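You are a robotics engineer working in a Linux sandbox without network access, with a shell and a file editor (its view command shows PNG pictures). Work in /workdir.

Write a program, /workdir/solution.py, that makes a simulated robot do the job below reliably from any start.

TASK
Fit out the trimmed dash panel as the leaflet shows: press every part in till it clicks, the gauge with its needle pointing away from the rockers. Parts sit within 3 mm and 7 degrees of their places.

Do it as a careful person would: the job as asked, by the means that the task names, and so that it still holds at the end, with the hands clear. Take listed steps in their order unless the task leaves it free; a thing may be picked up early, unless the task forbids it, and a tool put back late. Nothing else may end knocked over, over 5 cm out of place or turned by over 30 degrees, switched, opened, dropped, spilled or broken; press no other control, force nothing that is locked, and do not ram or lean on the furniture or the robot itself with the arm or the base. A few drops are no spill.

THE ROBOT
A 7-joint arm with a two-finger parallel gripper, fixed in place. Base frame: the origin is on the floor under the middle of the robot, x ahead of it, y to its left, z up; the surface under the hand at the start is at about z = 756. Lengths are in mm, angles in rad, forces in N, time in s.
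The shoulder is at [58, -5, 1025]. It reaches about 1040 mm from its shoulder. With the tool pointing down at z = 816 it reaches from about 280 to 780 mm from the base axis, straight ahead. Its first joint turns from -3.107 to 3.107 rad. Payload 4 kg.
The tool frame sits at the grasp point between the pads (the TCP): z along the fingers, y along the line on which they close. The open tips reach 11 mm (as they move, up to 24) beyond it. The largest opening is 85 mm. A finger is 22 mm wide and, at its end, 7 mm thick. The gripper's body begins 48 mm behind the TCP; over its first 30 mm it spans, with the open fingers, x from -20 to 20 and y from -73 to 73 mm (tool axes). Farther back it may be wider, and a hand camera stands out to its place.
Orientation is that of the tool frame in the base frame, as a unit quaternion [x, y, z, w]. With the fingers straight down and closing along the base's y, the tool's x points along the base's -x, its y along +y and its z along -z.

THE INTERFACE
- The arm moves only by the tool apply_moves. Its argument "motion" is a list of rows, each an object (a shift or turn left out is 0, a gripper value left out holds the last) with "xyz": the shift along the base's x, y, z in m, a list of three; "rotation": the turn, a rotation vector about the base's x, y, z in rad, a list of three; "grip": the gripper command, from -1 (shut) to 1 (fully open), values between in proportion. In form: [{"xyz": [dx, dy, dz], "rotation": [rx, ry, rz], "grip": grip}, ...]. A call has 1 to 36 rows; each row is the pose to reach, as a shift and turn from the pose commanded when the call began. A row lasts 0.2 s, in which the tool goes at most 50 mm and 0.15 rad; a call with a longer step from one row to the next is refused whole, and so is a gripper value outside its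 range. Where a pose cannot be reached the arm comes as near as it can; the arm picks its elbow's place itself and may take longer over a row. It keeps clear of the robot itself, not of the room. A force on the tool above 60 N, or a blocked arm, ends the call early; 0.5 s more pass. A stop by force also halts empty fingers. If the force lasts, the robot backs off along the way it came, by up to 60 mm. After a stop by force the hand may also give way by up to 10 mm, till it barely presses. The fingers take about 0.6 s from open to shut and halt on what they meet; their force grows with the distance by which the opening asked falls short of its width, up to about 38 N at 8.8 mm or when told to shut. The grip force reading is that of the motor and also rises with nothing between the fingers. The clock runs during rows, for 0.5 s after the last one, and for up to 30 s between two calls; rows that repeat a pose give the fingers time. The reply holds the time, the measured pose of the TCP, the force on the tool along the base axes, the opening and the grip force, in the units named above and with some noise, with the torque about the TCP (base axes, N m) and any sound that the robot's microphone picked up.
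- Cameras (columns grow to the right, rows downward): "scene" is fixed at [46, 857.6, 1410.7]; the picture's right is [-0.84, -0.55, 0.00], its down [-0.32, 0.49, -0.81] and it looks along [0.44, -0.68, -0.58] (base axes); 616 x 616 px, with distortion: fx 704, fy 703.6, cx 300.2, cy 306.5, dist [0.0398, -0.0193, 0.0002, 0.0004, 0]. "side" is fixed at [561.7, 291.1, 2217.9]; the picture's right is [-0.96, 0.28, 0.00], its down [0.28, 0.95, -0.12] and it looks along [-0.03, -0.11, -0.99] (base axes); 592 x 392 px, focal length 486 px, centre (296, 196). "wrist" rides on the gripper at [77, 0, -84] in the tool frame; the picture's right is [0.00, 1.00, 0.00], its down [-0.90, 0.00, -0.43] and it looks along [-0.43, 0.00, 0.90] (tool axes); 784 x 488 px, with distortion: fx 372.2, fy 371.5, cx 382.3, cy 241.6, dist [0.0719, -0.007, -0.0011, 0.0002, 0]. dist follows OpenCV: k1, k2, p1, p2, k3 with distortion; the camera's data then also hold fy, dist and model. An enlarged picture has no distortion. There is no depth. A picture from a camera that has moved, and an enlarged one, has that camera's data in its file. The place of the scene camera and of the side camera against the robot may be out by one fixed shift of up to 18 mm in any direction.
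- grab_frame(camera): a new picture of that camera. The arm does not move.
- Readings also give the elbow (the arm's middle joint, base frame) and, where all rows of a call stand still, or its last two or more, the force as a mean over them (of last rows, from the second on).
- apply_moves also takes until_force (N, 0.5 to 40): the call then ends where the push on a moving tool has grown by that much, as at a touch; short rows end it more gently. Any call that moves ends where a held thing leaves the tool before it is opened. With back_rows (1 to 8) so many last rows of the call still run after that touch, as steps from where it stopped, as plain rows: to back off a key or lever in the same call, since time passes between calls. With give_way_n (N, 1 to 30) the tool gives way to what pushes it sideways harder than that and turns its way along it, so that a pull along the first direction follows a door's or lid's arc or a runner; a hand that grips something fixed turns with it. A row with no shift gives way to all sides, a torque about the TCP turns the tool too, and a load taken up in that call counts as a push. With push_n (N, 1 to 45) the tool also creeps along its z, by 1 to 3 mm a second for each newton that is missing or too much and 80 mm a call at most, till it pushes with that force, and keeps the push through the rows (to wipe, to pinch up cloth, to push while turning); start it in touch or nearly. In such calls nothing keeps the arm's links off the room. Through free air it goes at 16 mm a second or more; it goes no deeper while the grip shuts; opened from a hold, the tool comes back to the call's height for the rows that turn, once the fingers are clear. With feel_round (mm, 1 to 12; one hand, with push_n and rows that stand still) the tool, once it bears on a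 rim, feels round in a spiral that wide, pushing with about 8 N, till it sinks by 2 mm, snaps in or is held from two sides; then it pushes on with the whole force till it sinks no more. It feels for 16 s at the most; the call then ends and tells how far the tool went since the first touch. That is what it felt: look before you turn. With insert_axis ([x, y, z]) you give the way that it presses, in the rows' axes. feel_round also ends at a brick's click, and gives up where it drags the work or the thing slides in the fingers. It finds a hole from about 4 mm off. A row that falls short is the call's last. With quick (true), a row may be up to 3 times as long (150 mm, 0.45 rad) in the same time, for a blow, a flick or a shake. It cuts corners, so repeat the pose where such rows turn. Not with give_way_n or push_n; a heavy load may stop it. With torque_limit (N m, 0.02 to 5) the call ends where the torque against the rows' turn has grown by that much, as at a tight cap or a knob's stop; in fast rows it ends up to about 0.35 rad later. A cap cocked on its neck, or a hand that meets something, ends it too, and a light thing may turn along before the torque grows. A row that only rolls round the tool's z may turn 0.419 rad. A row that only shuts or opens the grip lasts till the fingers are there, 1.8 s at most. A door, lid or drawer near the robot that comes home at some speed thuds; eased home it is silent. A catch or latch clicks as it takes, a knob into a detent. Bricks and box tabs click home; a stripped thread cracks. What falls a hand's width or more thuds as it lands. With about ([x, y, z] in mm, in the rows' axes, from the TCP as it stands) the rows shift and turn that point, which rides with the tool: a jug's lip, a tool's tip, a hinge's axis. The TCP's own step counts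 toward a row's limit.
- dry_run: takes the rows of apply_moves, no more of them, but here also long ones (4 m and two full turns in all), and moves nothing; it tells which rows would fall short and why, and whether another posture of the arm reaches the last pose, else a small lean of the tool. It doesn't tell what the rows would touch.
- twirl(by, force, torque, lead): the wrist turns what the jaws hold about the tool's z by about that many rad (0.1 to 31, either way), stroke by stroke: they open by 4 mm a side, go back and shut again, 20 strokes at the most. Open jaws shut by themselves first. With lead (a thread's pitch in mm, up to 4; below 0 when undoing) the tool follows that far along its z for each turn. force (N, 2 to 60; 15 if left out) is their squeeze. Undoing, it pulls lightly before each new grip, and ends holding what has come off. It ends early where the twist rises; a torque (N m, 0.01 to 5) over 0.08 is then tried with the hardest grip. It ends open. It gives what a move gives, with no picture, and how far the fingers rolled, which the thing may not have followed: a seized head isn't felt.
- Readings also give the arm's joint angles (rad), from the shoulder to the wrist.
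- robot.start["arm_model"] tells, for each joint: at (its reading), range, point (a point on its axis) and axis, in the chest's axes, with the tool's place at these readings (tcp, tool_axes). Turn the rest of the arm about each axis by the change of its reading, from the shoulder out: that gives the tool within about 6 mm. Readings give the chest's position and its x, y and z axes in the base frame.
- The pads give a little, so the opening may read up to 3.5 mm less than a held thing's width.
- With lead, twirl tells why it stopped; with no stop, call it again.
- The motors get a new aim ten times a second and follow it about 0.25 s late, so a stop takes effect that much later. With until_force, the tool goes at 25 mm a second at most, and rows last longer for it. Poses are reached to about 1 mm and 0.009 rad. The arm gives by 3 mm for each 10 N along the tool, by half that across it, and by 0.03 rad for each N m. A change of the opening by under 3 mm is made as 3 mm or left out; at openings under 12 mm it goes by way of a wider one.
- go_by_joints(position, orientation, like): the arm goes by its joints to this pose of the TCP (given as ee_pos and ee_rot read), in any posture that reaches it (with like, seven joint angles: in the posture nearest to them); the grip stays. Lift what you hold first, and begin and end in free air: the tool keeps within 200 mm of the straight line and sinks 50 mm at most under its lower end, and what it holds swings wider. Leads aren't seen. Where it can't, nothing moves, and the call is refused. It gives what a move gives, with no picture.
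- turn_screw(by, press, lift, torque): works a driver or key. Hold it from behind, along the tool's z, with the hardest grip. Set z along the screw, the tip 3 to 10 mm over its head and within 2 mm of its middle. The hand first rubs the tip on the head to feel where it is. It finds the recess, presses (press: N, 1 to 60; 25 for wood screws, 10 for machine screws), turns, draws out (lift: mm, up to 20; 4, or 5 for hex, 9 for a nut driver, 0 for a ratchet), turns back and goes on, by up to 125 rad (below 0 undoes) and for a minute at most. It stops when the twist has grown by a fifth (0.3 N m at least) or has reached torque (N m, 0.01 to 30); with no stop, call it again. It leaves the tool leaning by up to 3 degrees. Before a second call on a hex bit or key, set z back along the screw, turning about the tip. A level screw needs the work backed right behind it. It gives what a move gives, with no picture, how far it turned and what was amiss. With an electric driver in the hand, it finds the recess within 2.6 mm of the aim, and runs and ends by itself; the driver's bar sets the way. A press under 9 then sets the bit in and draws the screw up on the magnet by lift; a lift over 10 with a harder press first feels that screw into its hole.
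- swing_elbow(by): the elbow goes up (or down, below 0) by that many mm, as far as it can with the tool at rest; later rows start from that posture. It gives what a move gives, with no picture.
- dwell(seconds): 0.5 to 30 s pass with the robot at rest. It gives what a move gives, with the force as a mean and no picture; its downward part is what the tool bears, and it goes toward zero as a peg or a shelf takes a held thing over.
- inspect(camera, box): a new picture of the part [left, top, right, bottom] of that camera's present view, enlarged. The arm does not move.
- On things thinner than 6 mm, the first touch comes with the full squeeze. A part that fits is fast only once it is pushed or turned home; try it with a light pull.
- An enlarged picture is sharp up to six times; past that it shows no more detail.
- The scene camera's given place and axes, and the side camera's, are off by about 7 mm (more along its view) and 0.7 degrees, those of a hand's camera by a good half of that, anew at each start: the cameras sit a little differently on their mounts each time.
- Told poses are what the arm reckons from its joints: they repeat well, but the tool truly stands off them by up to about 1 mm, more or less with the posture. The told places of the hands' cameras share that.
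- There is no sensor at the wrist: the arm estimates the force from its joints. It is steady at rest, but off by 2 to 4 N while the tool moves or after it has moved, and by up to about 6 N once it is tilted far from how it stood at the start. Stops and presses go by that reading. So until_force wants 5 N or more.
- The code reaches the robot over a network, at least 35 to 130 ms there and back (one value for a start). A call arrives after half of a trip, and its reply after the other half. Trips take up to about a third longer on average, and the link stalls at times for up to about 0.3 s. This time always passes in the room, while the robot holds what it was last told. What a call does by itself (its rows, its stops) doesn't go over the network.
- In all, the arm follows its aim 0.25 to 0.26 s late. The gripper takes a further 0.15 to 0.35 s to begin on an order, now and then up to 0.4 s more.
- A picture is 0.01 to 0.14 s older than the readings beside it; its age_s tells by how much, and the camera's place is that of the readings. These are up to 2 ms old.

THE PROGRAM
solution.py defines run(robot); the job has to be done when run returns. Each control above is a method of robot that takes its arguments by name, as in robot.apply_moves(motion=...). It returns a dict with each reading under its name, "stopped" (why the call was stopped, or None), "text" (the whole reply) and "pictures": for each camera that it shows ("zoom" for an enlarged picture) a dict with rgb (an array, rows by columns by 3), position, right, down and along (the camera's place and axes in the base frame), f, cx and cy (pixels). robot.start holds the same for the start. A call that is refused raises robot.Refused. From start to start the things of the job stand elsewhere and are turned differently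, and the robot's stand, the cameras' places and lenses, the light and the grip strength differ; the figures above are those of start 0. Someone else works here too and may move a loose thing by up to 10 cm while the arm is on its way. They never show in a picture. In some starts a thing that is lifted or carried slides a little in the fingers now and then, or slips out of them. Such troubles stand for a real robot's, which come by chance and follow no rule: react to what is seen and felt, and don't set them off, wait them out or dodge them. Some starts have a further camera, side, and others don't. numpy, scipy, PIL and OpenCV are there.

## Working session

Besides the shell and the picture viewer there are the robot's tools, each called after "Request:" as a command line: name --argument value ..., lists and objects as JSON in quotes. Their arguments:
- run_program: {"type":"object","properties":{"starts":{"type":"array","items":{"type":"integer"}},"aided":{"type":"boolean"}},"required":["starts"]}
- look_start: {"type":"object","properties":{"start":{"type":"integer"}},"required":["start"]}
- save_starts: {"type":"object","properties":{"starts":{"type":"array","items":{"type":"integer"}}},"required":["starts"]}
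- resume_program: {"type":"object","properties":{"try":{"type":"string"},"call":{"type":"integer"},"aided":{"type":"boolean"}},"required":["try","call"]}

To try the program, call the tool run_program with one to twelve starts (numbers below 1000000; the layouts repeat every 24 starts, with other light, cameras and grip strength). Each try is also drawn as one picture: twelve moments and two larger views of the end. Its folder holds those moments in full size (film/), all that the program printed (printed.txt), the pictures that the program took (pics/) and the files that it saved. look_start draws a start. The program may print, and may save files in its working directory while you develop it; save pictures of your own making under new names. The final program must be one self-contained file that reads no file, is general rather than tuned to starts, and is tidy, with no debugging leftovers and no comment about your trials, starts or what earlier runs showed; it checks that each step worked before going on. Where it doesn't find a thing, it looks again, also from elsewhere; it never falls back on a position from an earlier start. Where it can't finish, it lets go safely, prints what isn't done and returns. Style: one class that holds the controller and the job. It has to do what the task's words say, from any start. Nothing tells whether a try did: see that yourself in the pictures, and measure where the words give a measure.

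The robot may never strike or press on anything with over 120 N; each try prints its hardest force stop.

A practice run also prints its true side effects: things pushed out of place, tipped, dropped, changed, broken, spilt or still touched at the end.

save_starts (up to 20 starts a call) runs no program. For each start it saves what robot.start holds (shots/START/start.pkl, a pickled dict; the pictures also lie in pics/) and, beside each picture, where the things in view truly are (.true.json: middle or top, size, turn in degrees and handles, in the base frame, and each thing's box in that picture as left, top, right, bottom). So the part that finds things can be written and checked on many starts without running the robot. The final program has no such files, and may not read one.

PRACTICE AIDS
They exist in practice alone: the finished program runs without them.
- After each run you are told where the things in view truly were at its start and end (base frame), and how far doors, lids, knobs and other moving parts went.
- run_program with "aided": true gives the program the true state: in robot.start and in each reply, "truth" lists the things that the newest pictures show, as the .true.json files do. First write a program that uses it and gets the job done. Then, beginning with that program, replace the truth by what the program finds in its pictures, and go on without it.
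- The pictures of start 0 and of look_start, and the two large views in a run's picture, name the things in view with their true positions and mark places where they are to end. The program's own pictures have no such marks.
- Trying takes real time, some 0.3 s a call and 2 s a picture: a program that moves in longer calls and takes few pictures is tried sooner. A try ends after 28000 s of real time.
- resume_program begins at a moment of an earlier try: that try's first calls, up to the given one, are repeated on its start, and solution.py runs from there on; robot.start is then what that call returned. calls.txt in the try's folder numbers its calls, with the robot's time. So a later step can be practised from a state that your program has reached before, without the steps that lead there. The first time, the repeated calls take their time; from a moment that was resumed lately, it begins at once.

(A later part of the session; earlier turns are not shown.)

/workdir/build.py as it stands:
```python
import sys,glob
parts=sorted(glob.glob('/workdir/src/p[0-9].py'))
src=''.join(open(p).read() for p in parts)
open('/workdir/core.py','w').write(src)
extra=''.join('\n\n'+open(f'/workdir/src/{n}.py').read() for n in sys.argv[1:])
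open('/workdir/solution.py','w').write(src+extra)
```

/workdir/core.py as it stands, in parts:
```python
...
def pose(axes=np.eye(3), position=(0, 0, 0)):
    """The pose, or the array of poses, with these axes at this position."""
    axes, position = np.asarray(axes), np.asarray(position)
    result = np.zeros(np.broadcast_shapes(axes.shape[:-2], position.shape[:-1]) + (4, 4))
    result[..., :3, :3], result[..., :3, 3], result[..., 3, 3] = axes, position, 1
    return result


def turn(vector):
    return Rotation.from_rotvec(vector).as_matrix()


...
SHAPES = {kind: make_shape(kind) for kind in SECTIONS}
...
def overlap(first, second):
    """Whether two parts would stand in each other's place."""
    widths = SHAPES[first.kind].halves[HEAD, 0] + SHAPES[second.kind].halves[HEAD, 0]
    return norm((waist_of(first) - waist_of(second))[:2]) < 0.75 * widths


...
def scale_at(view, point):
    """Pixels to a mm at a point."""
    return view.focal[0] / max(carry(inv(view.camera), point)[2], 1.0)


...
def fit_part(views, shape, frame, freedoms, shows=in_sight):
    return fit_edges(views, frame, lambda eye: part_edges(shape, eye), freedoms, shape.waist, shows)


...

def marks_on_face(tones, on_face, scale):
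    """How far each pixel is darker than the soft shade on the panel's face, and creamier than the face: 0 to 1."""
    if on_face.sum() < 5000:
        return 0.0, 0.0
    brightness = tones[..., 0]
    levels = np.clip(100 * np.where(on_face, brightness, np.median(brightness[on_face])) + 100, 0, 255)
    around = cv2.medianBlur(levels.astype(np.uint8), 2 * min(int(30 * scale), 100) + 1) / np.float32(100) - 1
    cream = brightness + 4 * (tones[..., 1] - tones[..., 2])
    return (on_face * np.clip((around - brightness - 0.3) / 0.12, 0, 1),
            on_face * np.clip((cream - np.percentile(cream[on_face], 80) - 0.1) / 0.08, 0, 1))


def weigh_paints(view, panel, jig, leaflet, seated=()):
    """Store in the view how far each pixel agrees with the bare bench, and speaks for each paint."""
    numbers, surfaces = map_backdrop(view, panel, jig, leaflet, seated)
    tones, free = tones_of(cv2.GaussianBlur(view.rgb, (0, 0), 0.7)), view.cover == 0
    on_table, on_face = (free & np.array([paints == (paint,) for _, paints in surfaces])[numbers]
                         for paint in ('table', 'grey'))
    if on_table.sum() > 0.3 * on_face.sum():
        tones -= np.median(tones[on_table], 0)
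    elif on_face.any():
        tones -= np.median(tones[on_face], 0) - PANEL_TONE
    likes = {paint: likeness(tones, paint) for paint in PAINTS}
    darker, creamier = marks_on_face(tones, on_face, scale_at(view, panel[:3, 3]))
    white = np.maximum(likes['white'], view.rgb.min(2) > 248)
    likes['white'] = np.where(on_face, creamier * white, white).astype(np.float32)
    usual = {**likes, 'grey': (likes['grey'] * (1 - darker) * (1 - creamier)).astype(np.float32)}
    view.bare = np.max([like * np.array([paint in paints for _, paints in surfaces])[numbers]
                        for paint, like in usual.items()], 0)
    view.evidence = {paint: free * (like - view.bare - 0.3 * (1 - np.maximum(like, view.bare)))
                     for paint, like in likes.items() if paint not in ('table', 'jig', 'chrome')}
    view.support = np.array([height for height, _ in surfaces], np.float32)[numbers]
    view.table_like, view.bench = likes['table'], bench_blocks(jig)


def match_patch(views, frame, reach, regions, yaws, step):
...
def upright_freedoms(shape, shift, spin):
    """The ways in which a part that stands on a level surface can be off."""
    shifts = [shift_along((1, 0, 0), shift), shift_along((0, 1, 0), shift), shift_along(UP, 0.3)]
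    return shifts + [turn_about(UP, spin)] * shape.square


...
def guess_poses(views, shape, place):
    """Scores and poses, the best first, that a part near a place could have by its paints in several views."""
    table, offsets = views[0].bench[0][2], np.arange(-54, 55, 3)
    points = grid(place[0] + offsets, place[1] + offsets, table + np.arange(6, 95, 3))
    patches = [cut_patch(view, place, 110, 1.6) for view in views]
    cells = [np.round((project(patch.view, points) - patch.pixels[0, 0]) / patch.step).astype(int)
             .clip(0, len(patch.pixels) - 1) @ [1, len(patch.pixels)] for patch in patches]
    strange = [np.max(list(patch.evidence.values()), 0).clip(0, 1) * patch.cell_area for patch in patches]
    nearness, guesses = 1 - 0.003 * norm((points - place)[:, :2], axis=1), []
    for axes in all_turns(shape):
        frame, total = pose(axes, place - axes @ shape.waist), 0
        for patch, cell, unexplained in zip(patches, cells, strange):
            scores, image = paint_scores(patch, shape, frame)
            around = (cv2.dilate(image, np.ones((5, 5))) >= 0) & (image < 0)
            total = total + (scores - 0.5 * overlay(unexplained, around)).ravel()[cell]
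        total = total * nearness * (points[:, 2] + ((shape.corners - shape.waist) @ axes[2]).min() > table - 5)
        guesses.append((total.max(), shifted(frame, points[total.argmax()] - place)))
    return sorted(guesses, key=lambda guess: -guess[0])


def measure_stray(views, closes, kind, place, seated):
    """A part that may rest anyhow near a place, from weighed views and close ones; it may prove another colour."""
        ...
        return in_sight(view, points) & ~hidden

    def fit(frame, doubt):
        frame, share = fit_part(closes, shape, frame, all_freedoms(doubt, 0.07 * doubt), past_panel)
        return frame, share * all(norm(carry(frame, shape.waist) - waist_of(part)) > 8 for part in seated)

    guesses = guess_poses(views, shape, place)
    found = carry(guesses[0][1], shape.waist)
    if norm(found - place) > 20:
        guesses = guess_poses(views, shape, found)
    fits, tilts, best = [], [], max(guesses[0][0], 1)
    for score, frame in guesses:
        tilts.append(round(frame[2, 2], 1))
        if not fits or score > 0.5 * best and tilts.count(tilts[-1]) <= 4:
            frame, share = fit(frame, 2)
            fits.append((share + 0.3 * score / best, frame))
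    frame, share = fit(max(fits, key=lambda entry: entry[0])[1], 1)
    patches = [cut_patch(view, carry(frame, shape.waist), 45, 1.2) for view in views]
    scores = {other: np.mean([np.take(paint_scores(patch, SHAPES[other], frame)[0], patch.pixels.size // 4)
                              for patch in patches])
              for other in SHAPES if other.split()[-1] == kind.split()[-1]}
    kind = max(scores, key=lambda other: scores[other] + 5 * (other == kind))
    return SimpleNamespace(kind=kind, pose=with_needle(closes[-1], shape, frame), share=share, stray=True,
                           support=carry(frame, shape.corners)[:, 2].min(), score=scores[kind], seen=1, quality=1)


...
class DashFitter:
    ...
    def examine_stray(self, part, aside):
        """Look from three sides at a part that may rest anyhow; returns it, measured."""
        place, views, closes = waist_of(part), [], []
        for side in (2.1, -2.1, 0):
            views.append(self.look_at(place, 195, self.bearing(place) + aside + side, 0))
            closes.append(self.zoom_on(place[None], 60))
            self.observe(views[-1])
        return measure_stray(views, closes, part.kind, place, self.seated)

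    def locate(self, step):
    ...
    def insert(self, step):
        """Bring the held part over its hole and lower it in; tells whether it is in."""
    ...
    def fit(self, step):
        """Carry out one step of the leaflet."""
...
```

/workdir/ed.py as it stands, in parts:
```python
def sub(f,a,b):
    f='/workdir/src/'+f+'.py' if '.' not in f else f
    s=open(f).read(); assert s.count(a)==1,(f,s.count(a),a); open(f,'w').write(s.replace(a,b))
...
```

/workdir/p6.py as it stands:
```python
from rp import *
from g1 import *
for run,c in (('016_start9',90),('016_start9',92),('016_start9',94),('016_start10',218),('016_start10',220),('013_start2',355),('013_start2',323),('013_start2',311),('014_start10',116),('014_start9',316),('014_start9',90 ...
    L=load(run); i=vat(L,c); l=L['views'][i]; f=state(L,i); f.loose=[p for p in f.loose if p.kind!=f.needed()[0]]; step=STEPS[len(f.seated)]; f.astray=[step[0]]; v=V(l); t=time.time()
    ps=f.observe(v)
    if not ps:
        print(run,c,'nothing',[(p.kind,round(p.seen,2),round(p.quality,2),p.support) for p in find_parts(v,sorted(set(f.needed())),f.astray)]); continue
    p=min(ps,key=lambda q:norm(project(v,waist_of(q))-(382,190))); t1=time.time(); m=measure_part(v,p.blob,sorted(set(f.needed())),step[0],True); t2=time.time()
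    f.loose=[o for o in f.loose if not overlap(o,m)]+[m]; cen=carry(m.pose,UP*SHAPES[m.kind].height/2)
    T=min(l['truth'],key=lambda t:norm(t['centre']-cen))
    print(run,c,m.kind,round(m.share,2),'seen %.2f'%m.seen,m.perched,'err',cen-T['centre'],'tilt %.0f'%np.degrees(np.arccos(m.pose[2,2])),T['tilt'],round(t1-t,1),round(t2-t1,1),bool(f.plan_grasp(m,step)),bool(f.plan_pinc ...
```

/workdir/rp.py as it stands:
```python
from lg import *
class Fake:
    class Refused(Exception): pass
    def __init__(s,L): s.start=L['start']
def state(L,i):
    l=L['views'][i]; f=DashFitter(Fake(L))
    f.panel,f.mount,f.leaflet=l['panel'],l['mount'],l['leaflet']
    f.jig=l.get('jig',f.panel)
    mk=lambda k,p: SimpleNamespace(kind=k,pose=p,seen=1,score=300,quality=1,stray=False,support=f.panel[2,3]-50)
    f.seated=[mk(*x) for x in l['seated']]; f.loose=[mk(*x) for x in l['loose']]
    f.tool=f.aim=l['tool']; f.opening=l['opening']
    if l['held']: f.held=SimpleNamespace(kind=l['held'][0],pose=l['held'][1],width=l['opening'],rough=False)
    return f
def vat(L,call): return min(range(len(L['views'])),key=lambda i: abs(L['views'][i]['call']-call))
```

```bash
cd /workdir && sed -n 290,530p src/p6.py; cat src/x2.py src/x3.py src/dev.py; cat r10.py
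```

```text
        shape, seat = SHAPES[step[0]], self.seat_of(step, panel)
        spins = np.radians(np.arange(0, 360, 180 if shape.square else 10))
        if shape.kind != 'gauge' and not shape.square:
            spins = spins + tool_angles(self.aim)[0] - tool_angles(seat @ inv(self.held.pose))[0]
        free = carry(inv(self.held.pose), pad_points(self.held.width))[:, 2].min()
        deepest = min(free - 0.5, shape.stem_length - 2)
        if deepest < 2.6 or self.held.pose[2, 2] > -0.6 or self.held.rough:
            return None
        spin, depth = grid(spins, np.arange(deepest, 2.5, -1.5)).T
        tools = seat @ level(np.outer(shape.stem_length - depth, UP), spin) @ inv(self.held.pose)
        headings = tool_angles(tools)[0]
        costs = (0.1 * abs(wrap(headings - self.bearing(seat[:3, 3])))
                 + 0.12 * abs(wrap(headings - tool_angles(self.aim)[0]))
                 + np.interp(depth, (3.5, 7, 20), (1.2, 0.4, 0)) + 2 * (shape.kind == 'gauge') * (spin > 0))
        blocks = self.leaflet + [part_block(part) for part in self.loose + self.seated]
        blocks.append(block(self.panel, 0, 0, 160, 95, -4))
        best, _ = self.choose(tools, costs, hand_points(self.held.width + 6), blocks, -1, 4)
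        return None if best is None else tools[best]

    def insert(self, step):
        """Bring the held part over its hole and lower it in; tells whether it is in."""
        for attempt in range(3):
            panel, goal = self.panel, self.plan_entry(step, self.panel)
            for _ in range(3):
                if goal is None:
                    return False
                hover = self.over_hole(goal, panel, 30 + 0.4 * SHAPES[step[0]].halves[HEAD, 0])
                self.travel(hover)
                self.check_hold()
                view = self.measure_hold(carry(self.panel, hole_corners(step)))
                self.cover_fitted(view)
                freedoms = [shift_along(axis, size) for axis, size in zip(np.eye(3), (1.5, 1.5, 0.3))]
                seen, share = fit_holes(view, self.panel, STEPS[len(self.seated):], freedoms)
                panel = seen if share > 0.45 else self.panel
                goal = self.plan_entry(step, panel)
                if goal is not None and norm(turn_between(hover, goal)) < 0.3:
                    if self.enter(goal, panel, 3 + attempt):
                        return True
                    break
        return False

    def over_hole(self, goal, panel, gap):
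        """A tool pose moved up till the held part's foot is this far over the panel."""
        return shifted(goal, (panel[2, 3] + gap - (goal @ self.held.pose)[2, 3]) * UP)

    def enter(self, goal, panel, spiral):
        """Lower the held part into its hole, feeling round if it meets the rim; tells whether it is in."""
        above, rim = self.over_hole(goal, panel, 3.5), self.over_hole(goal, panel, 0)[2, 3]
        self.follow(self.line(above, 12))
        for _ in range(2):
            error = above[:3, 3] - self.tool[:3, 3]
            if norm(error[:2]) > 0.45:
                self.follow(self.line(shifted(self.aim, error)))
        self.check_hold()
        self.follow(self.line(shifted(self.aim, (goal[2, 3] - self.tool[2, 3]) * UP), 2.2), until_force=6)
        entered = rim - min(0.6 * (rim - goal[2, 3]), 5)
        if self.tool[2, 3] > entered:
            self.check_hold()
            self.follow(np.array([self.aim] * 2), push_n=9, feel_round=spiral, insert_axis=[0, 0, -1])
            self.aim = self.tool
        self.check_hold()
        if self.tool[2, 3] < entered:
            return True
        self.rise(25)
        return False

    def part_in_hole(self, step):
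        """Look at a step's hole; returns the part if it stands in there."""
        shape, seat = SHAPES[step[0]], self.seat_of(step)
        self.aim_camera(carry(seat, shape.waist), 165, self.bearing(seat[:3, 3]), 0)
        view = self.zoom_on(carry(seat, shape.corners), 15)
        self.cover_fitted(view)
        freedoms = [shift_along(axis, 1.3) for axis in np.eye(3)] + [turn_about(UP, 0.02)] * shape.square
        frame, share = fit_part([view], shape, shifted(seat, UP), freedoms)
        if share < 0.42:
            return None
        return SimpleNamespace(kind=shape.kind, pose=with_needle(view, shape, frame), share=share,
                               support=frame[2, 3], stray=False, sight=np.zeros(3))

    def align_needle(self, step):
        """Turn the gauge in its hole till its needle points away from the rockers."""
        for _ in range(5):
            gauge = self.part_in_hole(step)
            if gauge is None:
                raise RuntimeError('the gauge is not in its hole')
            middle, error = gauge.pose[:3, 3], wrap(yaw_of(self.panel) - yaw_of(gauge.pose))
            if abs(error) < 0.05:
                return
            self.grasp(gauge, step)
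            goals = level(middle, error * np.linspace(1, 0, 13)) @ level(-middle) @ shifted(self.aim, 2 * UP)
            self.follow(self.line(goals[arm_joints(goals, self.shoulder, slack=0.12)[1].argmax()]))
            self.release()
        raise RuntimeError('the needle could not be turned right')

    def press(self, step, leeway):
        """Touch a part in its hole with the shut fingers; if it stands low enough, push till it clicks."""
        shape = SHAPES[step[0]]
        top = carry(self.seat_of(step), (0, 0, shape.height + tip_depth(0)))
        turns = np.radians(np.arange(-180, 180, 15))
        tools = pose(tool_axes(tool_angles(self.aim)[0] + turns, 0), top)
        best, _ = self.choose(tools, 0.1 * abs(turns), hand_points(0), self.obstacles(), 0, 5)
        if best is None:
            raise RuntimeError(f'no room to press on the {shape.kind}')
        self.travel(shifted(tools[best], (shape.stem_length + 8) * UP), 0)
        if self.opening > 3:
            self.set_opening(0)
        self.follow(self.line(shifted(tools[best], -7 * UP), 3.5), until_force=6)
        touch = self.tool[2, 3]
        if not -3.5 < touch - top[2] < leeway:
            raise RuntimeError(f'the {shape.kind} does not stand in its hole')
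        for force in (18, 25, 32, 39):
            if not self.clicked:
                depth = self.aim[2, 3] - min(touch, self.tool[2, 3] + 1) + force / PUSH_STIFFNESS
                self.follow(self.line(shifted(self.aim, -depth * UP), 3.5))
        self.follow(self.line(shifted(tools[best], 35 * UP), 15))
        if not self.clicked:
            raise RuntimeError(f'the {shape.kind} did not click')

    def free_spots(self):
        """The best places on the table to put a part down: roomy, well in reach and near."""
        spots = carry(self.panel, grid(np.arange(-500, 501, 25), np.arange(-100, 251, 25), [-TABLE_DEPTH]))
        room = block_distances(spots, self.obstacles()[1:])[0].min(1)
        merit = (np.minimum(room, 90) - 0.2 * abs(norm(spots[:, :2] - self.shoulder[:2], axis=1) - 520)
                 - 0.03 * norm(spots - self.tool[:3, 3], axis=1))
        return spots[np.argsort(-merit)[:16]]

    def set_down(self):
        """Put the held part down on a free spot: upright if the hand can lean so far, else on its side."""
        self.measure_hold()
        shape, axis, spots = SHAPES[self.held.kind], self.held.pose[:3, 2], self.free_spots()
        slant = np.arctan2(-axis[0], -axis[2])
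        tilts = [abs(slant)] if self.held.rough else [0, 1.35, 1.55, 1.75]
        rank, heading, tilt = grid(range(len(spots)), np.radians(np.arange(0, 360, 15)), tilts).T
        spots, lean = spots[rank.astype(int)], np.sign(slant) * tilt - slant
        hands = pose(tool_axes(heading, lean))
        parts = hands @ self.held.pose
        lowest = np.minimum(carry(parts, shape.corners)[..., 2].min(1),
                            carry(hands, pad_points(self.held.width))[..., 2].min(1))
        tools = shifted(hands, spots - np.c_[carry(parts, shape.waist[None])[:, 0, :2], lowest])
        costs = (0.03 * rank + 2 * tilt + 0.5 * abs(lean) + self.random.uniform(0, 0.2, len(rank))
                 + 0.1 * abs(wrap(heading - self.bearing(spots))))
        costs[(abs(lean) > 1.05) | ~arm_joints(shifted(tools, 60 * UP), self.shoulder)[1]] = np.inf

        # A part on its side should point so that the hand can lean along it for the next grasp.
        toward_foot = np.arctan2(-parts[:, 1, 2], -parts[:, 0, 2])
        for next_lean, height in grid((0.5, 0.7, 0.9), (20, 100)):
            regrasps = pose(tool_axes(toward_foot, next_lean), spots + height * UP)
            costs += 0.25 * (tilt > 0) * ~arm_joints(regrasps, self.shoulder)[1]
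        best, _ = self.choose(shifted(tools, 4 * UP), costs, hand_points(self.held.width + 8), self.obstacles(), 2, 4)
        if best is None:
            raise RuntimeError(f'no place to put the {shape.kind} down')
        self.travel(shifted(tools[best], 45 * UP))
        self.check_hold()
        self.lower_and_release(50)

    def lower_and_release(self, most):
        """Go down till the held part touches, and let go of it there."""
        self.follow(self.line(shifted(self.aim, -most * UP), 3), until_force=5)
        self.release()

    # ------------------------------------------------------------ the job

    def recover(self):
        """After trouble: rise, put down what is still held, and see what lies there now."""
        self.last_seen = np.r_[self.tool[:2, 3], self.panel[2, 3] - 30] if self.held else self.last_seen
        self.astray, self.aim = self.needed()[:1], self.tool
        self.rise(30)
        if self.held and self.opening > 5:
            self.held.width = self.opening
            try:
                self.set_down()
            except RuntimeError:
                if self.opening > 5:
                    self.lower_and_release(300)
        self.held = None

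    def fetch(self, step):
        """Pick up a part for a step and leave it standing in its hole."""
        part = self.locate(step)
        if part is None:
            raise LookupError(f'no {step[0]} was found')
        self.grasp(part, step)
        self.rise(45)
        self.check_hold()
        if not self.insert(step):
            raise RuntimeError(f'the {part.kind} must be grasped anew')
        self.release()

    def fit(self, step):
        """Carry out one step of the leaflet."""
        kind, missed = step[0], 0
        self.clicked, self.astray, self.failed = False, [], []
        for attempt in range(20):
            try:
                in_hole = attempt > 0 and missed < 2 and self.part_in_hole(step)
                if not in_hole:
                    if attempt:
                        self.observe(next(self.search()))
                    missed = 0
                    self.fetch(step)
                missed += 1
                if kind == 'gauge':
                    self.align_needle(step)
                self.press(step, SHAPES[kind].stem_length + 3 if in_hole else 4.5)
                self.seated.append(SimpleNamespace(kind=kind, pose=self.seat_of(step)))
                return
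            except (RuntimeError, self.robot.Refused) as trouble:
                print(f'{kind}: {trouble}')
                self.recover()
        raise RuntimeError(f'the {kind} could not be fitted')

    def withdraw(self):
        """Take the empty hand well clear of the work."""
        try:
            self.travel(self.resting_pose(), FULL_OPENING)
        except RuntimeError:
            self.aim = self.tool
            self.rise(100)

    def run(self):
        try:
            self.sight_panel()
            self.unwind()
            self.calibrate()
            self.survey()
            self.last_seen = self.panel[:3, 3]
            for step in STEPS:
                self.fit(step)
        except (RuntimeError, LookupError, self.robot.Refused) as trouble:
            print(f'Stopped, as {trouble}.')
        if self.panel is not None:
            self.withdraw()
        print(f'Not fitted: {", ".join(self.needed())}.' if self.needed() else 'All parts have clicked in.')


def run(robot):
    DashFitter(robot).run()
import os,builtins
TR=open('trace.txt','w') if 'runs' in os.getcwd() else None
_fp=fit_part; SH=[]
def fit_part(*a,**k):
    r=_fp(*a,**k); SH.append(r[1]); return r
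class Dev2(Dev):
    tr=[]
    def err(s,p):
        T=[t for v in s.views[-6:] for t in v['truth'] or [] if p.kind.split()[-1] in t['name'] and (len(p.kind.split())==1 or p.kind.split()[0] in t['name'])]
        if not T: return '?'
        c=carry(p.pose,UP*SHAPES[p.kind].height/2); t=min(T,key=lambda t:norm(c-t['centre'])); d=norm(c-t['centre']); a=abs(np.degrees(np.arccos(np.clip(p.pose[2,2],-1,1)))-t['tilt'])
        return '{WRONG %.0f,%.0f}'%(d,a) if d>3.5 or a>12 else ''
    def fit(s,step):
        s.tr=[]; t=s.reply['t']; s.odd=False; c=len(s.robot.log)
        try: Dev.fit(s,step)
        finally:
            print(step[0],'#%d %.0fs'%(c,s.reply['t']-t),*s.tr,file=TR,flush=True)
            if s.odd: print('>',step[0],'#%d %.0fs'%(c,s.reply['t']-t),re.sub(r'(S ){3,}',lambda m:'S*%d '%(len(m[0])//2),' '.join(x for x in s.tr if x[0] not in 'hpecl' and x[:2]!='H-').replace('[must be grasped anew] DOWN','D').replace('[dropped]',''))[:330])
    def follow(s,path,opening=None,**o):
        ok=Dev.follow(s,path,opening,**o); r=s.reply
        if 'feel_round' in o: s.tr.append('F' if 'sank' in (r['stopped'] or '') else 'F[%s]'%(r['stopped'] or '')[:90])
        elif not ok and 'until_force' not in o: s.tr.append('STOP#%d[%s]'%(len(s.robot.log),r['stopped'][18:44]))
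        if r.get('heard'): s.tr.append('%s@%.0f'%(r['heard'],r['contact_force'][2]))
        return ok
    def examine(s,*a):
        p=Dev.examine(s,*a); s.tr.append('x-' if p is None else 'x%.2f'%p.share+('' if p.pose[2,2]>.95 else '!%.1f'%p.pose[2,2])+('' if p.kind==s.needed()[0] else p.kind)+s.err(p)); return p
    def examine_stray(s,*a):
        s.odd=True; p=Dev.examine_stray(s,*a); s.tr.append('X#%d:%.2f'%(len(s.robot.log),p.share)+('' if p.pose[2,2]>.95 else '!%.1f'%p.pose[2,2])+('' if p.kind==s.needed()[0] else p.kind)+('' if s.on_table(p) else '^')+s.err(p)); return p
    def confirm(s,part):
        b=waist_of(part); Dev.confirm(s,part); s.tr.append('c%.2f(%.1f %.1f %.1f)'%(SH[-1],*(s.tool[:3,:3].T@(waist_of(part)-b))))
    def grasp(s,part,step):
        Dev.grasp(s,part,step); s.tr.append('PINCH'*s.held.rough+'l%.1f,w%.1f,b%.1f'%(tool_angles(s.aim)[1],s.opening-s.held.width,tip_depth(s.opening)-waist_of(s.held)[2]))
    def measure_hold(s,*a):
        b=s.held.pose; v=Dev.measure_hold(s,*a); w=SHAPES[s.held.kind].waist; d=carry(s.held.pose,w)-carry(b,w)
        s.tr.append('h%.2f(%.1f %.1f %.1f %.0f)'%(max(SH[-2:]),*d,np.degrees(np.arcsin(np.cross(b[:3,2],s.held.pose[:3,2])[1])))); return v
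    def enter(s,goal,panel,sp):
        s.tr.append('p(%.1f %.1f %.1f)'%tuple((panel-s.panel)[:3,3])); r=Dev.enter(s,goal,panel,sp)
        e=(inv(goal)@s.tool)[:3,3]; s.tr.append('e(%.1f %.1f)'%tuple(e[:2])+('' if r else 'OUT')); return r
    def part_in_hole(s,step):
        p=Dev.part_in_hole(s,step); s.tr.append('H-%.2f'%SH[-1] if p is None else 'H%.2f'%p.share+('/%.0f'%np.degrees(wrap(yaw_of(p.pose)-yaw_of(s.panel))))*(p.kind=='gauge')); return p
    def set_down(s):
        s.tr.append('DOWN#%d'%len(s.robot.log)); return Dev.set_down(s)
    def search(s):
        for v in Dev.search(s): s.tr.append('S'); s.odd=True; yield v
    def recover(s):
        s.odd=True; s.tr.append('R#%d[%s]'%(len(s.robot.log),s.why)); return Dev.recover(s)
Job=Dev2
def run(robot):
    global print
    r=Rec(robot); f=Job(r); t=time.process_time()
    def print(*a,**k):
        if len(a)==1 and re.match(r'[a-z ]+: ',str(a[0])): f.why=a[0].split(': ',1)[1].replace('the ','').replace(a[0].split(':')[0],'').strip()[:26]
        else: builtins.print(*a,**k)
    try: f.run()
    except Exception: traceback.print_exc(file=__import__('sys').stdout)
    print('cpu',round(time.process_time()-t,1),'calls',len(r.log),'t',f.reply['t'],'feels',sum('feel_round' in kw for n,kw,_ in r.log),'swings',sum(n=='swing_elbow' for n,kw,_ in r.log))
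    pickle.dump(dict(views=f.views,log=r.log,start=robot.start,mount=f.mount,panel=f.panel),open('log.pkl','wb'))
class Dev3(Dev2):
    rng=None; dropped=-1
    def travel(s,goal,opening=None):
        if s.rng is None: s.rng=np.random.default_rng(int(abs(s.robot.start['pictures']['wrist']['f']*10))+SEED)
        if s.held and s.dropped<len(s.seated) and inspect.stack()[1].function=='insert' and DROP(len(s.seated)):
            s.dropped=len(s.seated); path=s.route(goal,None)
            if path is not None and len(path)>3:
                k=s.rng.integers(0,len(path)-2); w=s.opening
                if k: Dev.follow(s,path[:k])
                Dev.follow(s,path[k:k+5],min(85,w+14)); s.set_opening(0); s.tr.append('DROP')
                raise RuntimeError('dropped')
        return Dev2.travel(s,goal,opening)
SEED=1
DROP=lambda n: n in (0,2,4,8,11,12,14,15,17,18)
Job=Dev3
import pickle, inspect, time, traceback
np.set_printoptions(suppress=True, precision=2, linewidth=200)
class Rec:
    def __init__(s, robot): s.r=robot; s.start=robot.start; s.Refused=robot.Refused; s.log=[]; s.last=None
    def __getattr__(s, name):
        def call(**kw):
            try: r=getattr(s.r,name)(**kw)
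            except s.Refused as e: s.log.append((name,kw,str(e))); print('REFUSED',name,e); raise
            s.log.append((name,kw,r)); s.last=r; return r
        return call
class Dev(DashFitter):
    views=[]
    def snapshot(s, box=None):
        v=DashFitter.snapshot(s,box)
        s.views.append(dict(call=len(s.robot.log),tag=[f.function for f in inspect.stack()[1:4]],pic=list(s.robot.last['pictures'].values())[0],tool=v.tool,opening=s.opening,mount=s.mount,panel=s.panel,jig=s.jig,leaflet=s.leaflet,
            seated=[(p.kind,p.pose) for p in s.seated],loose=[(p.kind,p.pose) for p in s.loose],held=s.held and (s.held.kind,s.held.pose),truth=s.robot.last.get('truth')))
        return v
def dev(robot,job):
    r=Rec(robot); f=Dev(r); t=time.process_time()
    try: job(f)
    except Exception: traceback.print_exc(file=__import__('sys').stdout)
    print('cpu',round(time.process_time()-t,1),'calls',len(r.log),'t',f.reply['t'])
    pickle.dump(dict(views=f.views,log=r.log,start=robot.start,mount=f.mount,panel=f.panel),open('log.pkl','wb'))
from rp import *
ims=[]
for a in sys.argv[1:]:
    run,c=a.split(':'); L=load(run); i=vat(L,int(c)); ii=list(range(i-5,i+1)); f=state(L,ii[0]); kind=f.needed()[0]
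    vs=[V(L['views'][k]) for k in ii[::2]]; cl=[V(L['views'][k]) for k in ii[1::2]]
    for v in vs: weigh_paints(v,f.panel,f.jig,f.leaflet,f.seated)
    T=[t for k in ii for t in L['views'][k]['truth'] if kind_of(t['name'])==kind and not any(norm(p.pose[:2,3]-t['centre'][:2])<4 for p in f.seated)]
    # the place aimed at: where the three close views cross
    A=np.zeros((3,3)); b=np.zeros(3)
    for v in cl:
        d=unit(rays_of(v,v.size/2)); P=np.eye(3)-np.outer(d,d); A+=P; b+=P@v.camera[:3,3]
    place=np.linalg.solve(A,b); T=min(T,key=lambda t:norm(place-t['centre'])) if T else None
    t=time.time(); m=measure_stray(vs,cl,kind,place,f.seated); cen=carry(m.pose,UP*SHAPES[kind].height/2)
    print(a,m.kind,'off %.0f'%norm(place-waist_of(m)),'share %.2f score %.0f'%(m.share,m.score),'err',cen-T['centre'] if T else cen,'tilt %.0f'%np.degrees(np.arccos(m.pose[2,2])),T and T['tilt'],'%.1fs'%(time.time()-t))
    for v in cl:
        c=project(v,waist_of(m)); im=dpart(bgr(v),v,kind,m.pose); ims.append(cv2.getRectSubPix(im,(250,250),tuple(c.clip(0,480).tolist() if 0 else c.tolist())))
cv2.imwrite('tmp/a.png',mont(ims,6))
```

```bash
cd /workdir && cp -r src bak/src_022 && cat ed.py && cat > /tmp/e.py <<'EOF'
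import sys; sys.path.insert(0,'/workdir')
from ed import *
sub('p3','''def marks_on_face(tones, on_face, scale):
    """How far each pixel is darker than the soft shade on the panel's face, and creamier than the face: 0 to 1."""''','''def marks_on_face(tones, on_face, scale):
    """How far each pixel is darker than the soft shade on the panel's face, and creamier than that face: 0 to 1."""''')
sub('p3','''            on_face * np.clip((cream - np.percentile(cream[on_face], 80) - 0.1) / 0.08, 0, 1))''','''            np.clip((cream - np.percentile(cream[on_face], 80) - 0.1) / 0.08, 0, 1))''')
sub('p3','''    nearness, guesses = 1 - 0.003 * norm((points - place)[:, :2], axis=1), []''','''    discount, guesses = 0.003 * norm((points - place)[:, :2], axis=1), []''')
sub('p3','''        total = total * nearness * (points[:, 2] + ((shape.corners - shape.waist) @ axes[2]).min() > table - 5)
''','''        lowest = points[:, 2] + ((shape.corners - shape.waist) @ axes[2]).min()
        total = np.where(lowest > table - 5, total - discount * (abs(total) + 100), -np.inf)
''')
sub('p3','''    if norm(found - place) > 20:''','''    if norm(found - place) > 20 and guesses[0][0] > 0:''')
EOF
python /tmp/e.py && python build.py dev x2 && python r10.py 021_start26:967 021_start26:978 021_start26:989
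```

```text
def sub(f,a,b):
    f='/workdir/src/'+f+'.py' if '.' not in f else f
    s=open(f).read(); assert s.count(a)==1,(f,s.count(a),a); open(f,'w').write(s.replace(a,b))
def between(f,a,b,new):
    f='/workdir/src/'+f+'.py' if '.' not in f else f
    s=open(f).read(); assert s.count(a)==1,(f,s.count(a),a); i=s.index(a); j=s.index(b,i+len(a)) if b else len(s); open(f,'w').write(s[:i]+new+s[j:])
021_start26:967 clip off 9 share 0.80 score 190 err [-0.65 -0.07 -0.05] tilt 60 62 7.0s
021_start26:978 clip off 13 share 0.78 score 183 err [-0.59  0.01 -0.19] tilt 60 62 5.3s
021_start26:989 clip off 9 share 0.76 score 193 err [-0.57 -0.12  0.21] tilt 61 62 5.0s
```

```bash
cd /workdir && cat > /tmp/e.py <<'EOF'
import sys; sys.path.insert(0,'/workdir')
from ed import *
sub('p3','''    darker, creamier = marks_on_face(tones, on_face, scale_at(view, panel[:3, 3]))
''','''    view.support = np.array([height for height, _ in surfaces], np.float32)[numbers]
    darker, creamier = marks_on_face(tones, on_face, scale_at(view, panel[:3, 3]))
    creamier = creamier * (view.support > panel[2, 3] - 1)
''')
sub('p3','''    view.support = np.array([height for height, _ in surfaces], np.float32)[numbers]
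    view.table_like''','''    view.table_like''')
EOF
python /tmp/e.py && python build.py dev x2 && (python r10.py 021_start26:967 & python r5.py 2>&1 | tail -4 & wait); cat q8.py | head -30; nproc; grep -h "WRONG" runs/021_*/trace.txt | grep -o "^[a-z ]* #\|X#[0-9]*:[^ ]*{WRONG[^}]*}" | head -0; for r in runs/021_*; do echo $r $(grep -o "X#[0-9]*:[^ ]*{WRONG[^}]*}" $r/trace.txt | head -8); done
```

```text
021_start26:967 clip off 9 share 0.80 score 190 err [-0.65 -0.07 -0.05] tilt 60 62 7.4s
019_start17 642 T good [0.61, 0.3] bad []
019_start17 645 T good [0.7] bad []
019_start17 647 T good [0.79, 0.18] bad []
hits 16 of 19 phantoms 1 in 44 views; over .25: 0
from rp import *
CASES=[('016_start9',(90,92,94)),('018_start14',(59,61,63)),('018_start15',(108,112,114)),('017_start12',(226,232,234)),('018_start18',(93,105,107,123)),('016_start10',(218,220,222)),('017_start13',(289,291,293)),('018_start14',(402,430,424)),('013_start2',(311,323,355)),('018_start12',(175,177,179))]
if len(sys.argv)>1: CASES=[CASES[int(k)] for k in sys.argv[1].split(',')]
ims=[]
for run,cs in CASES:
    L=load(run); ii=[vat(L,c) for c in cs]; f=state(L,ii[0]); kind=f.needed()[0]; vs=[V(L['views'][i]) for i in ii]
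    for v in vs: weigh_paints(v,f.panel,f.jig,f.leaflet,f.seated)
    ps=[p for v in vs[:1] for p in find_parts(v,sorted(set(f.needed())),[kind]) if p.kind==kind]
    Ts=[t for i in ii[::-1] for t in L['views'][i]['truth'] if kind_of(t['name'])==kind and not any(norm(p.pose[:2,3]-t['centre'][:2])<4 for p in f.seated)]
    T=min(Ts,key=lambda t:norm(project(vs[0],np.array(t['centre'],float))-(382,190))) if Ts else None
    if ps: place=waist_of(min(ps,key=lambda p:norm(project(vs[0],waist_of(p))-(382,190)) if T is None else norm(waist_of(p)-T['centre'])))
    else: place=np.array(T['centre'])+(15,-20,10.) if T else np.array([749,366,760.])
    t=time.time(); m=measure_stray(vs,vs,kind,place,f.seated); cen=carry(m.pose,UP*SHAPES[kind].height/2)
    print(run,[L['views'][i]['call'] for i in ii],m.kind,'cands',[(round(float(p.quality),2),round(float(p.score)),round(p.support)) for p in ps],'off %.0f'%norm(place-waist_of(m)),'share %.2f score %.0f'%(m.share,m.score),'err',cen-T['centre'] if T else cen,'tilt %.0f'%np.degrees(np.arccos(m.pose[2,2])),T and T['tilt'],'%.1fs'%(time.time()-t))
    for v in vs[:3]:
        c=project(v,waist_of(m)); im=dpart(bgr(v,2),v,kind,m.pose,k=2); ims.append(cv2.getRectSubPix(im,(250,250),tuple((2*c).tolist())))
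cv2.imwrite('tmp/a.png',mont(ims,6))
2
runs/021_start19 X#488:0.35!-0.1^{WRONG 142,16} X#683:0.20!0.7^{WRONG 196,43} X#728:0.26!0.0^{WRONG 206,87} X#738:0.00{WRONG 85,180} X#833:0.23!-0.4{WRONG 161,113} X#868:0.24!-0.7{WRONG 154,138} X#903:0.30!-0.5^{WRONG 149,118}
runs/021_start20 X#438:0.32!-0.9{WRONG 171,155} X#556:0.41!-1.0{WRONG 173,40} X#566:0.37!-1.0{WRONG 164,37} X#601:0.43!-1.0{WRONG 179,97} X#611:0.37!-1.0{WRONG 160,97} X#910:0.27!0.4^{WRONG 203,66} X#919:0.27!0.4^{WRONG 203,67} X#928:0.32!0.2{WRONG 208,77}
runs/021_start26 X#366:0.43!-1.0{WRONG 706,4} X#376:0.27!-0.6^{WRONG 459,50} X#386:0.35!-0.7^{WRONG 484,45} X#396:0.48!-1.0{WRONG 709,13} X#406:0.24!-0.7^{WRONG 493,43} X#416:0.35!-0.8^{WRONG 516,41} X#426:0.20!-0.9^{WRONG 531,20} X#436:0.00{WRONG 626,180}
runs/021_start27 X#81:0.00{WRONG 172,0} X#97:0.02{WRONG 283,0}
runs/021_start28 X#469:0.50!-1.0{WRONG 482,36} X#479:0.00{WRONG 132,135} X#489:0.49!-1.0{WRONG 394,43} X#524:0.53!-1.0{WRONG 558,93} X#534:0.46!-1.0{WRONG 343,104} X#613:0.34!0.4{WRONG 4,18}
runs/021_start29
```

```bash
cd /workdir && (python r10.py 021_start28:469 021_start28:524 021_start28:613 021_start26:396 021_start20:601 021_start26:366)
```

```text
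021_start28:469 horn off 9 share 0.50 score 485 err [ 99.02 471.38  -6.39] tilt 172 135 3.8s
021_start28:524 horn off 16 share 0.49 score 488 err [-62.66 557.34  -3.31] tilt 169 75 3.0s
021_start28:613 port off 10 share 0.46 score 261 err [ 4.92 16.72  3.26] tilt 98 82 4.4s
021_start26:396 horn off 15 share 0.48 score 515 err [-621.26  340.5    -4.4 ] tilt 168 180 2.9s
021_start20:601 horn off 7 share 0.42 score 478 err [178.69   9.7   -2.41] tilt 173 75 2.8s
021_start26:366 horn off 13 share 0.42 score 491 err [-619.44  341.02   -2.8 ] tilt 174 180 3.6s
```

View /workdir/tmp/a.png

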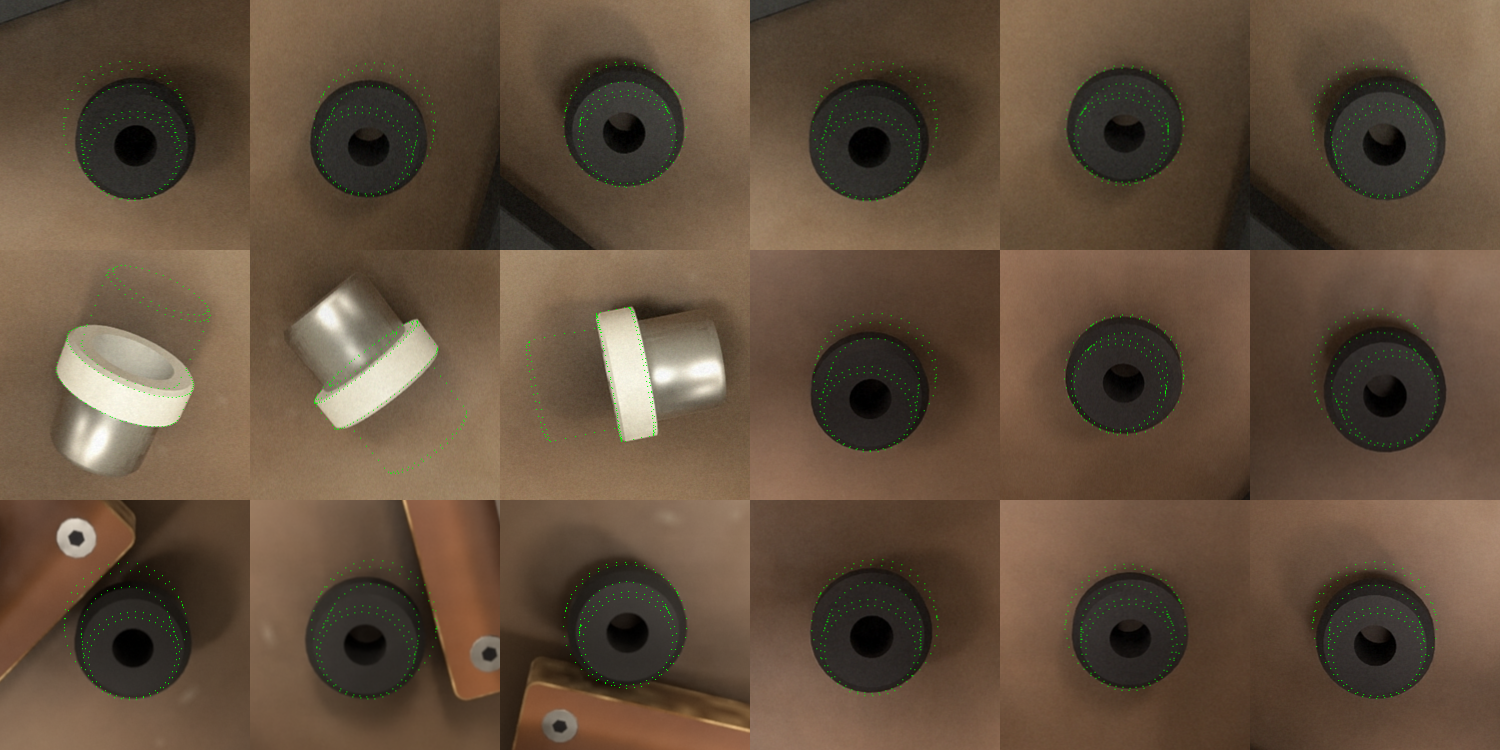

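```bash
cd /workdir && cat > /tmp/e.py <<'EOF'
import sys; sys.path.insert(0,'/workdir')
from ed import *
sub('p3','''    frame, share = fit(max(fits, key=lambda entry: entry[0])[1], 1)
''','''    frame = max(fits, key=lambda entry: entry[0])[1]
    flipped = frame @ pose(turn([np.pi, 0, 0]), 2 * shape.waist)
    frame, share = max(fit(frame, 1), fit(flipped, 1), key=lambda entry: entry[1])
''')
sub('p6','''        """Look from three sides at a part that may rest anyhow; returns it, measured."""''','''        """Look from three sides at a part that may rest anyhow; returns it, or what fits better there, measured."""''')
sub('p6','''        return measure_stray(views, closes, part.kind, place, self.seated)
''','''        best = measure_stray(views, closes, part.kind, place, self.seated)
        for other in [other for other in self.loose if other.kind != part.kind and overlap(other, best)]:
            shape = SHAPES[other.kind]
            frame, share = fit_part(closes, shape, other.pose, upright_freedoms(shape, 2, 0.12))
            if share > best.share:
                best, other.pose, other.share = other, frame, share
        return best
''')
EOF
python /tmp/e.py && python build.py dev x2 && (python r10.py 021_start28:613 021_start26:967 021_start28:469 & python q8.py | cut -c1-200 | sed 's/cands.*off/off/' & wait)
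```

```text
021_start28:613 port off 10 share 0.60 score 263 err [0.75 0.53 0.47] tilt 81 82 7.9s
021_start26:967 clip off 9 share 0.80 score 190 err [-0.65 -0.07 -0.05] tilt 60 62 8.6s
021_start28:469 horn off 9 share 0.50 score 485 err [ 99.02 471.38  -6.39] tilt 172 135 5.8s
016_start9 [90, 92, 94] vent off 2 share 0.88 score 1207 err [0.58 0.06 0.51] tilt 18 18 28.2s
018_start14 [59, 61, 63] vent off 6 share 0.78 score 1988 err [-0.19  0.    0.16] tilt 26 26 18.0s
018_start15 [108, 112, 114] gauge off 12 share 0.65 score 1004 err [-0.54 -0.47 -0.16] tilt 0 0 3.9s
017_start12 [226, 232, 234] green rocker off 1 share 0.73 score 846 err [581.36 243.74 799.59] tilt 82 None 11.5s
018_start18 [93, 105, 107, 123] gauge off 3 share 0.48 score 696 err [-0.51  0.17 -0.35] tilt 2 0 5.9s
016_start10 [218, 220, 223] green lens off 1 share 0.60 score 162 err [-0.08  0.53  1.73] tilt 2 0 2.7s
017_start13 [288, 290, 292] horn off 3 share 0.63 score 311 err [ 1.12 -0.82 -2.58] tilt 65 66 2.4s
018_start14 [402, 430, 424] red rocker off 7 share 0.76 score 306 err [-0.25  0.02 -0.26] tilt 146 147 9.2s
013_start2 [311, 323, 355] grommet off 11 share 0.73 score 328 err [-0.36  0.15  0.7 ] tilt 71 71 3.9s
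018_start12 [174, 176, 178] green lens off 7 share 0.57 score 140 err [252.06  -6.08 -16.39] tilt 78 77 4.4s
```

```bash
cd /workdir && sed -i 's/^SEED=.*/SEED=2/; s/^DROP=.*/DROP=lambda n: n in (1,3,6,9,12,13,16,18)/' src/x3.py && python build.py dev x2 x3
```

```text
(no output)
```

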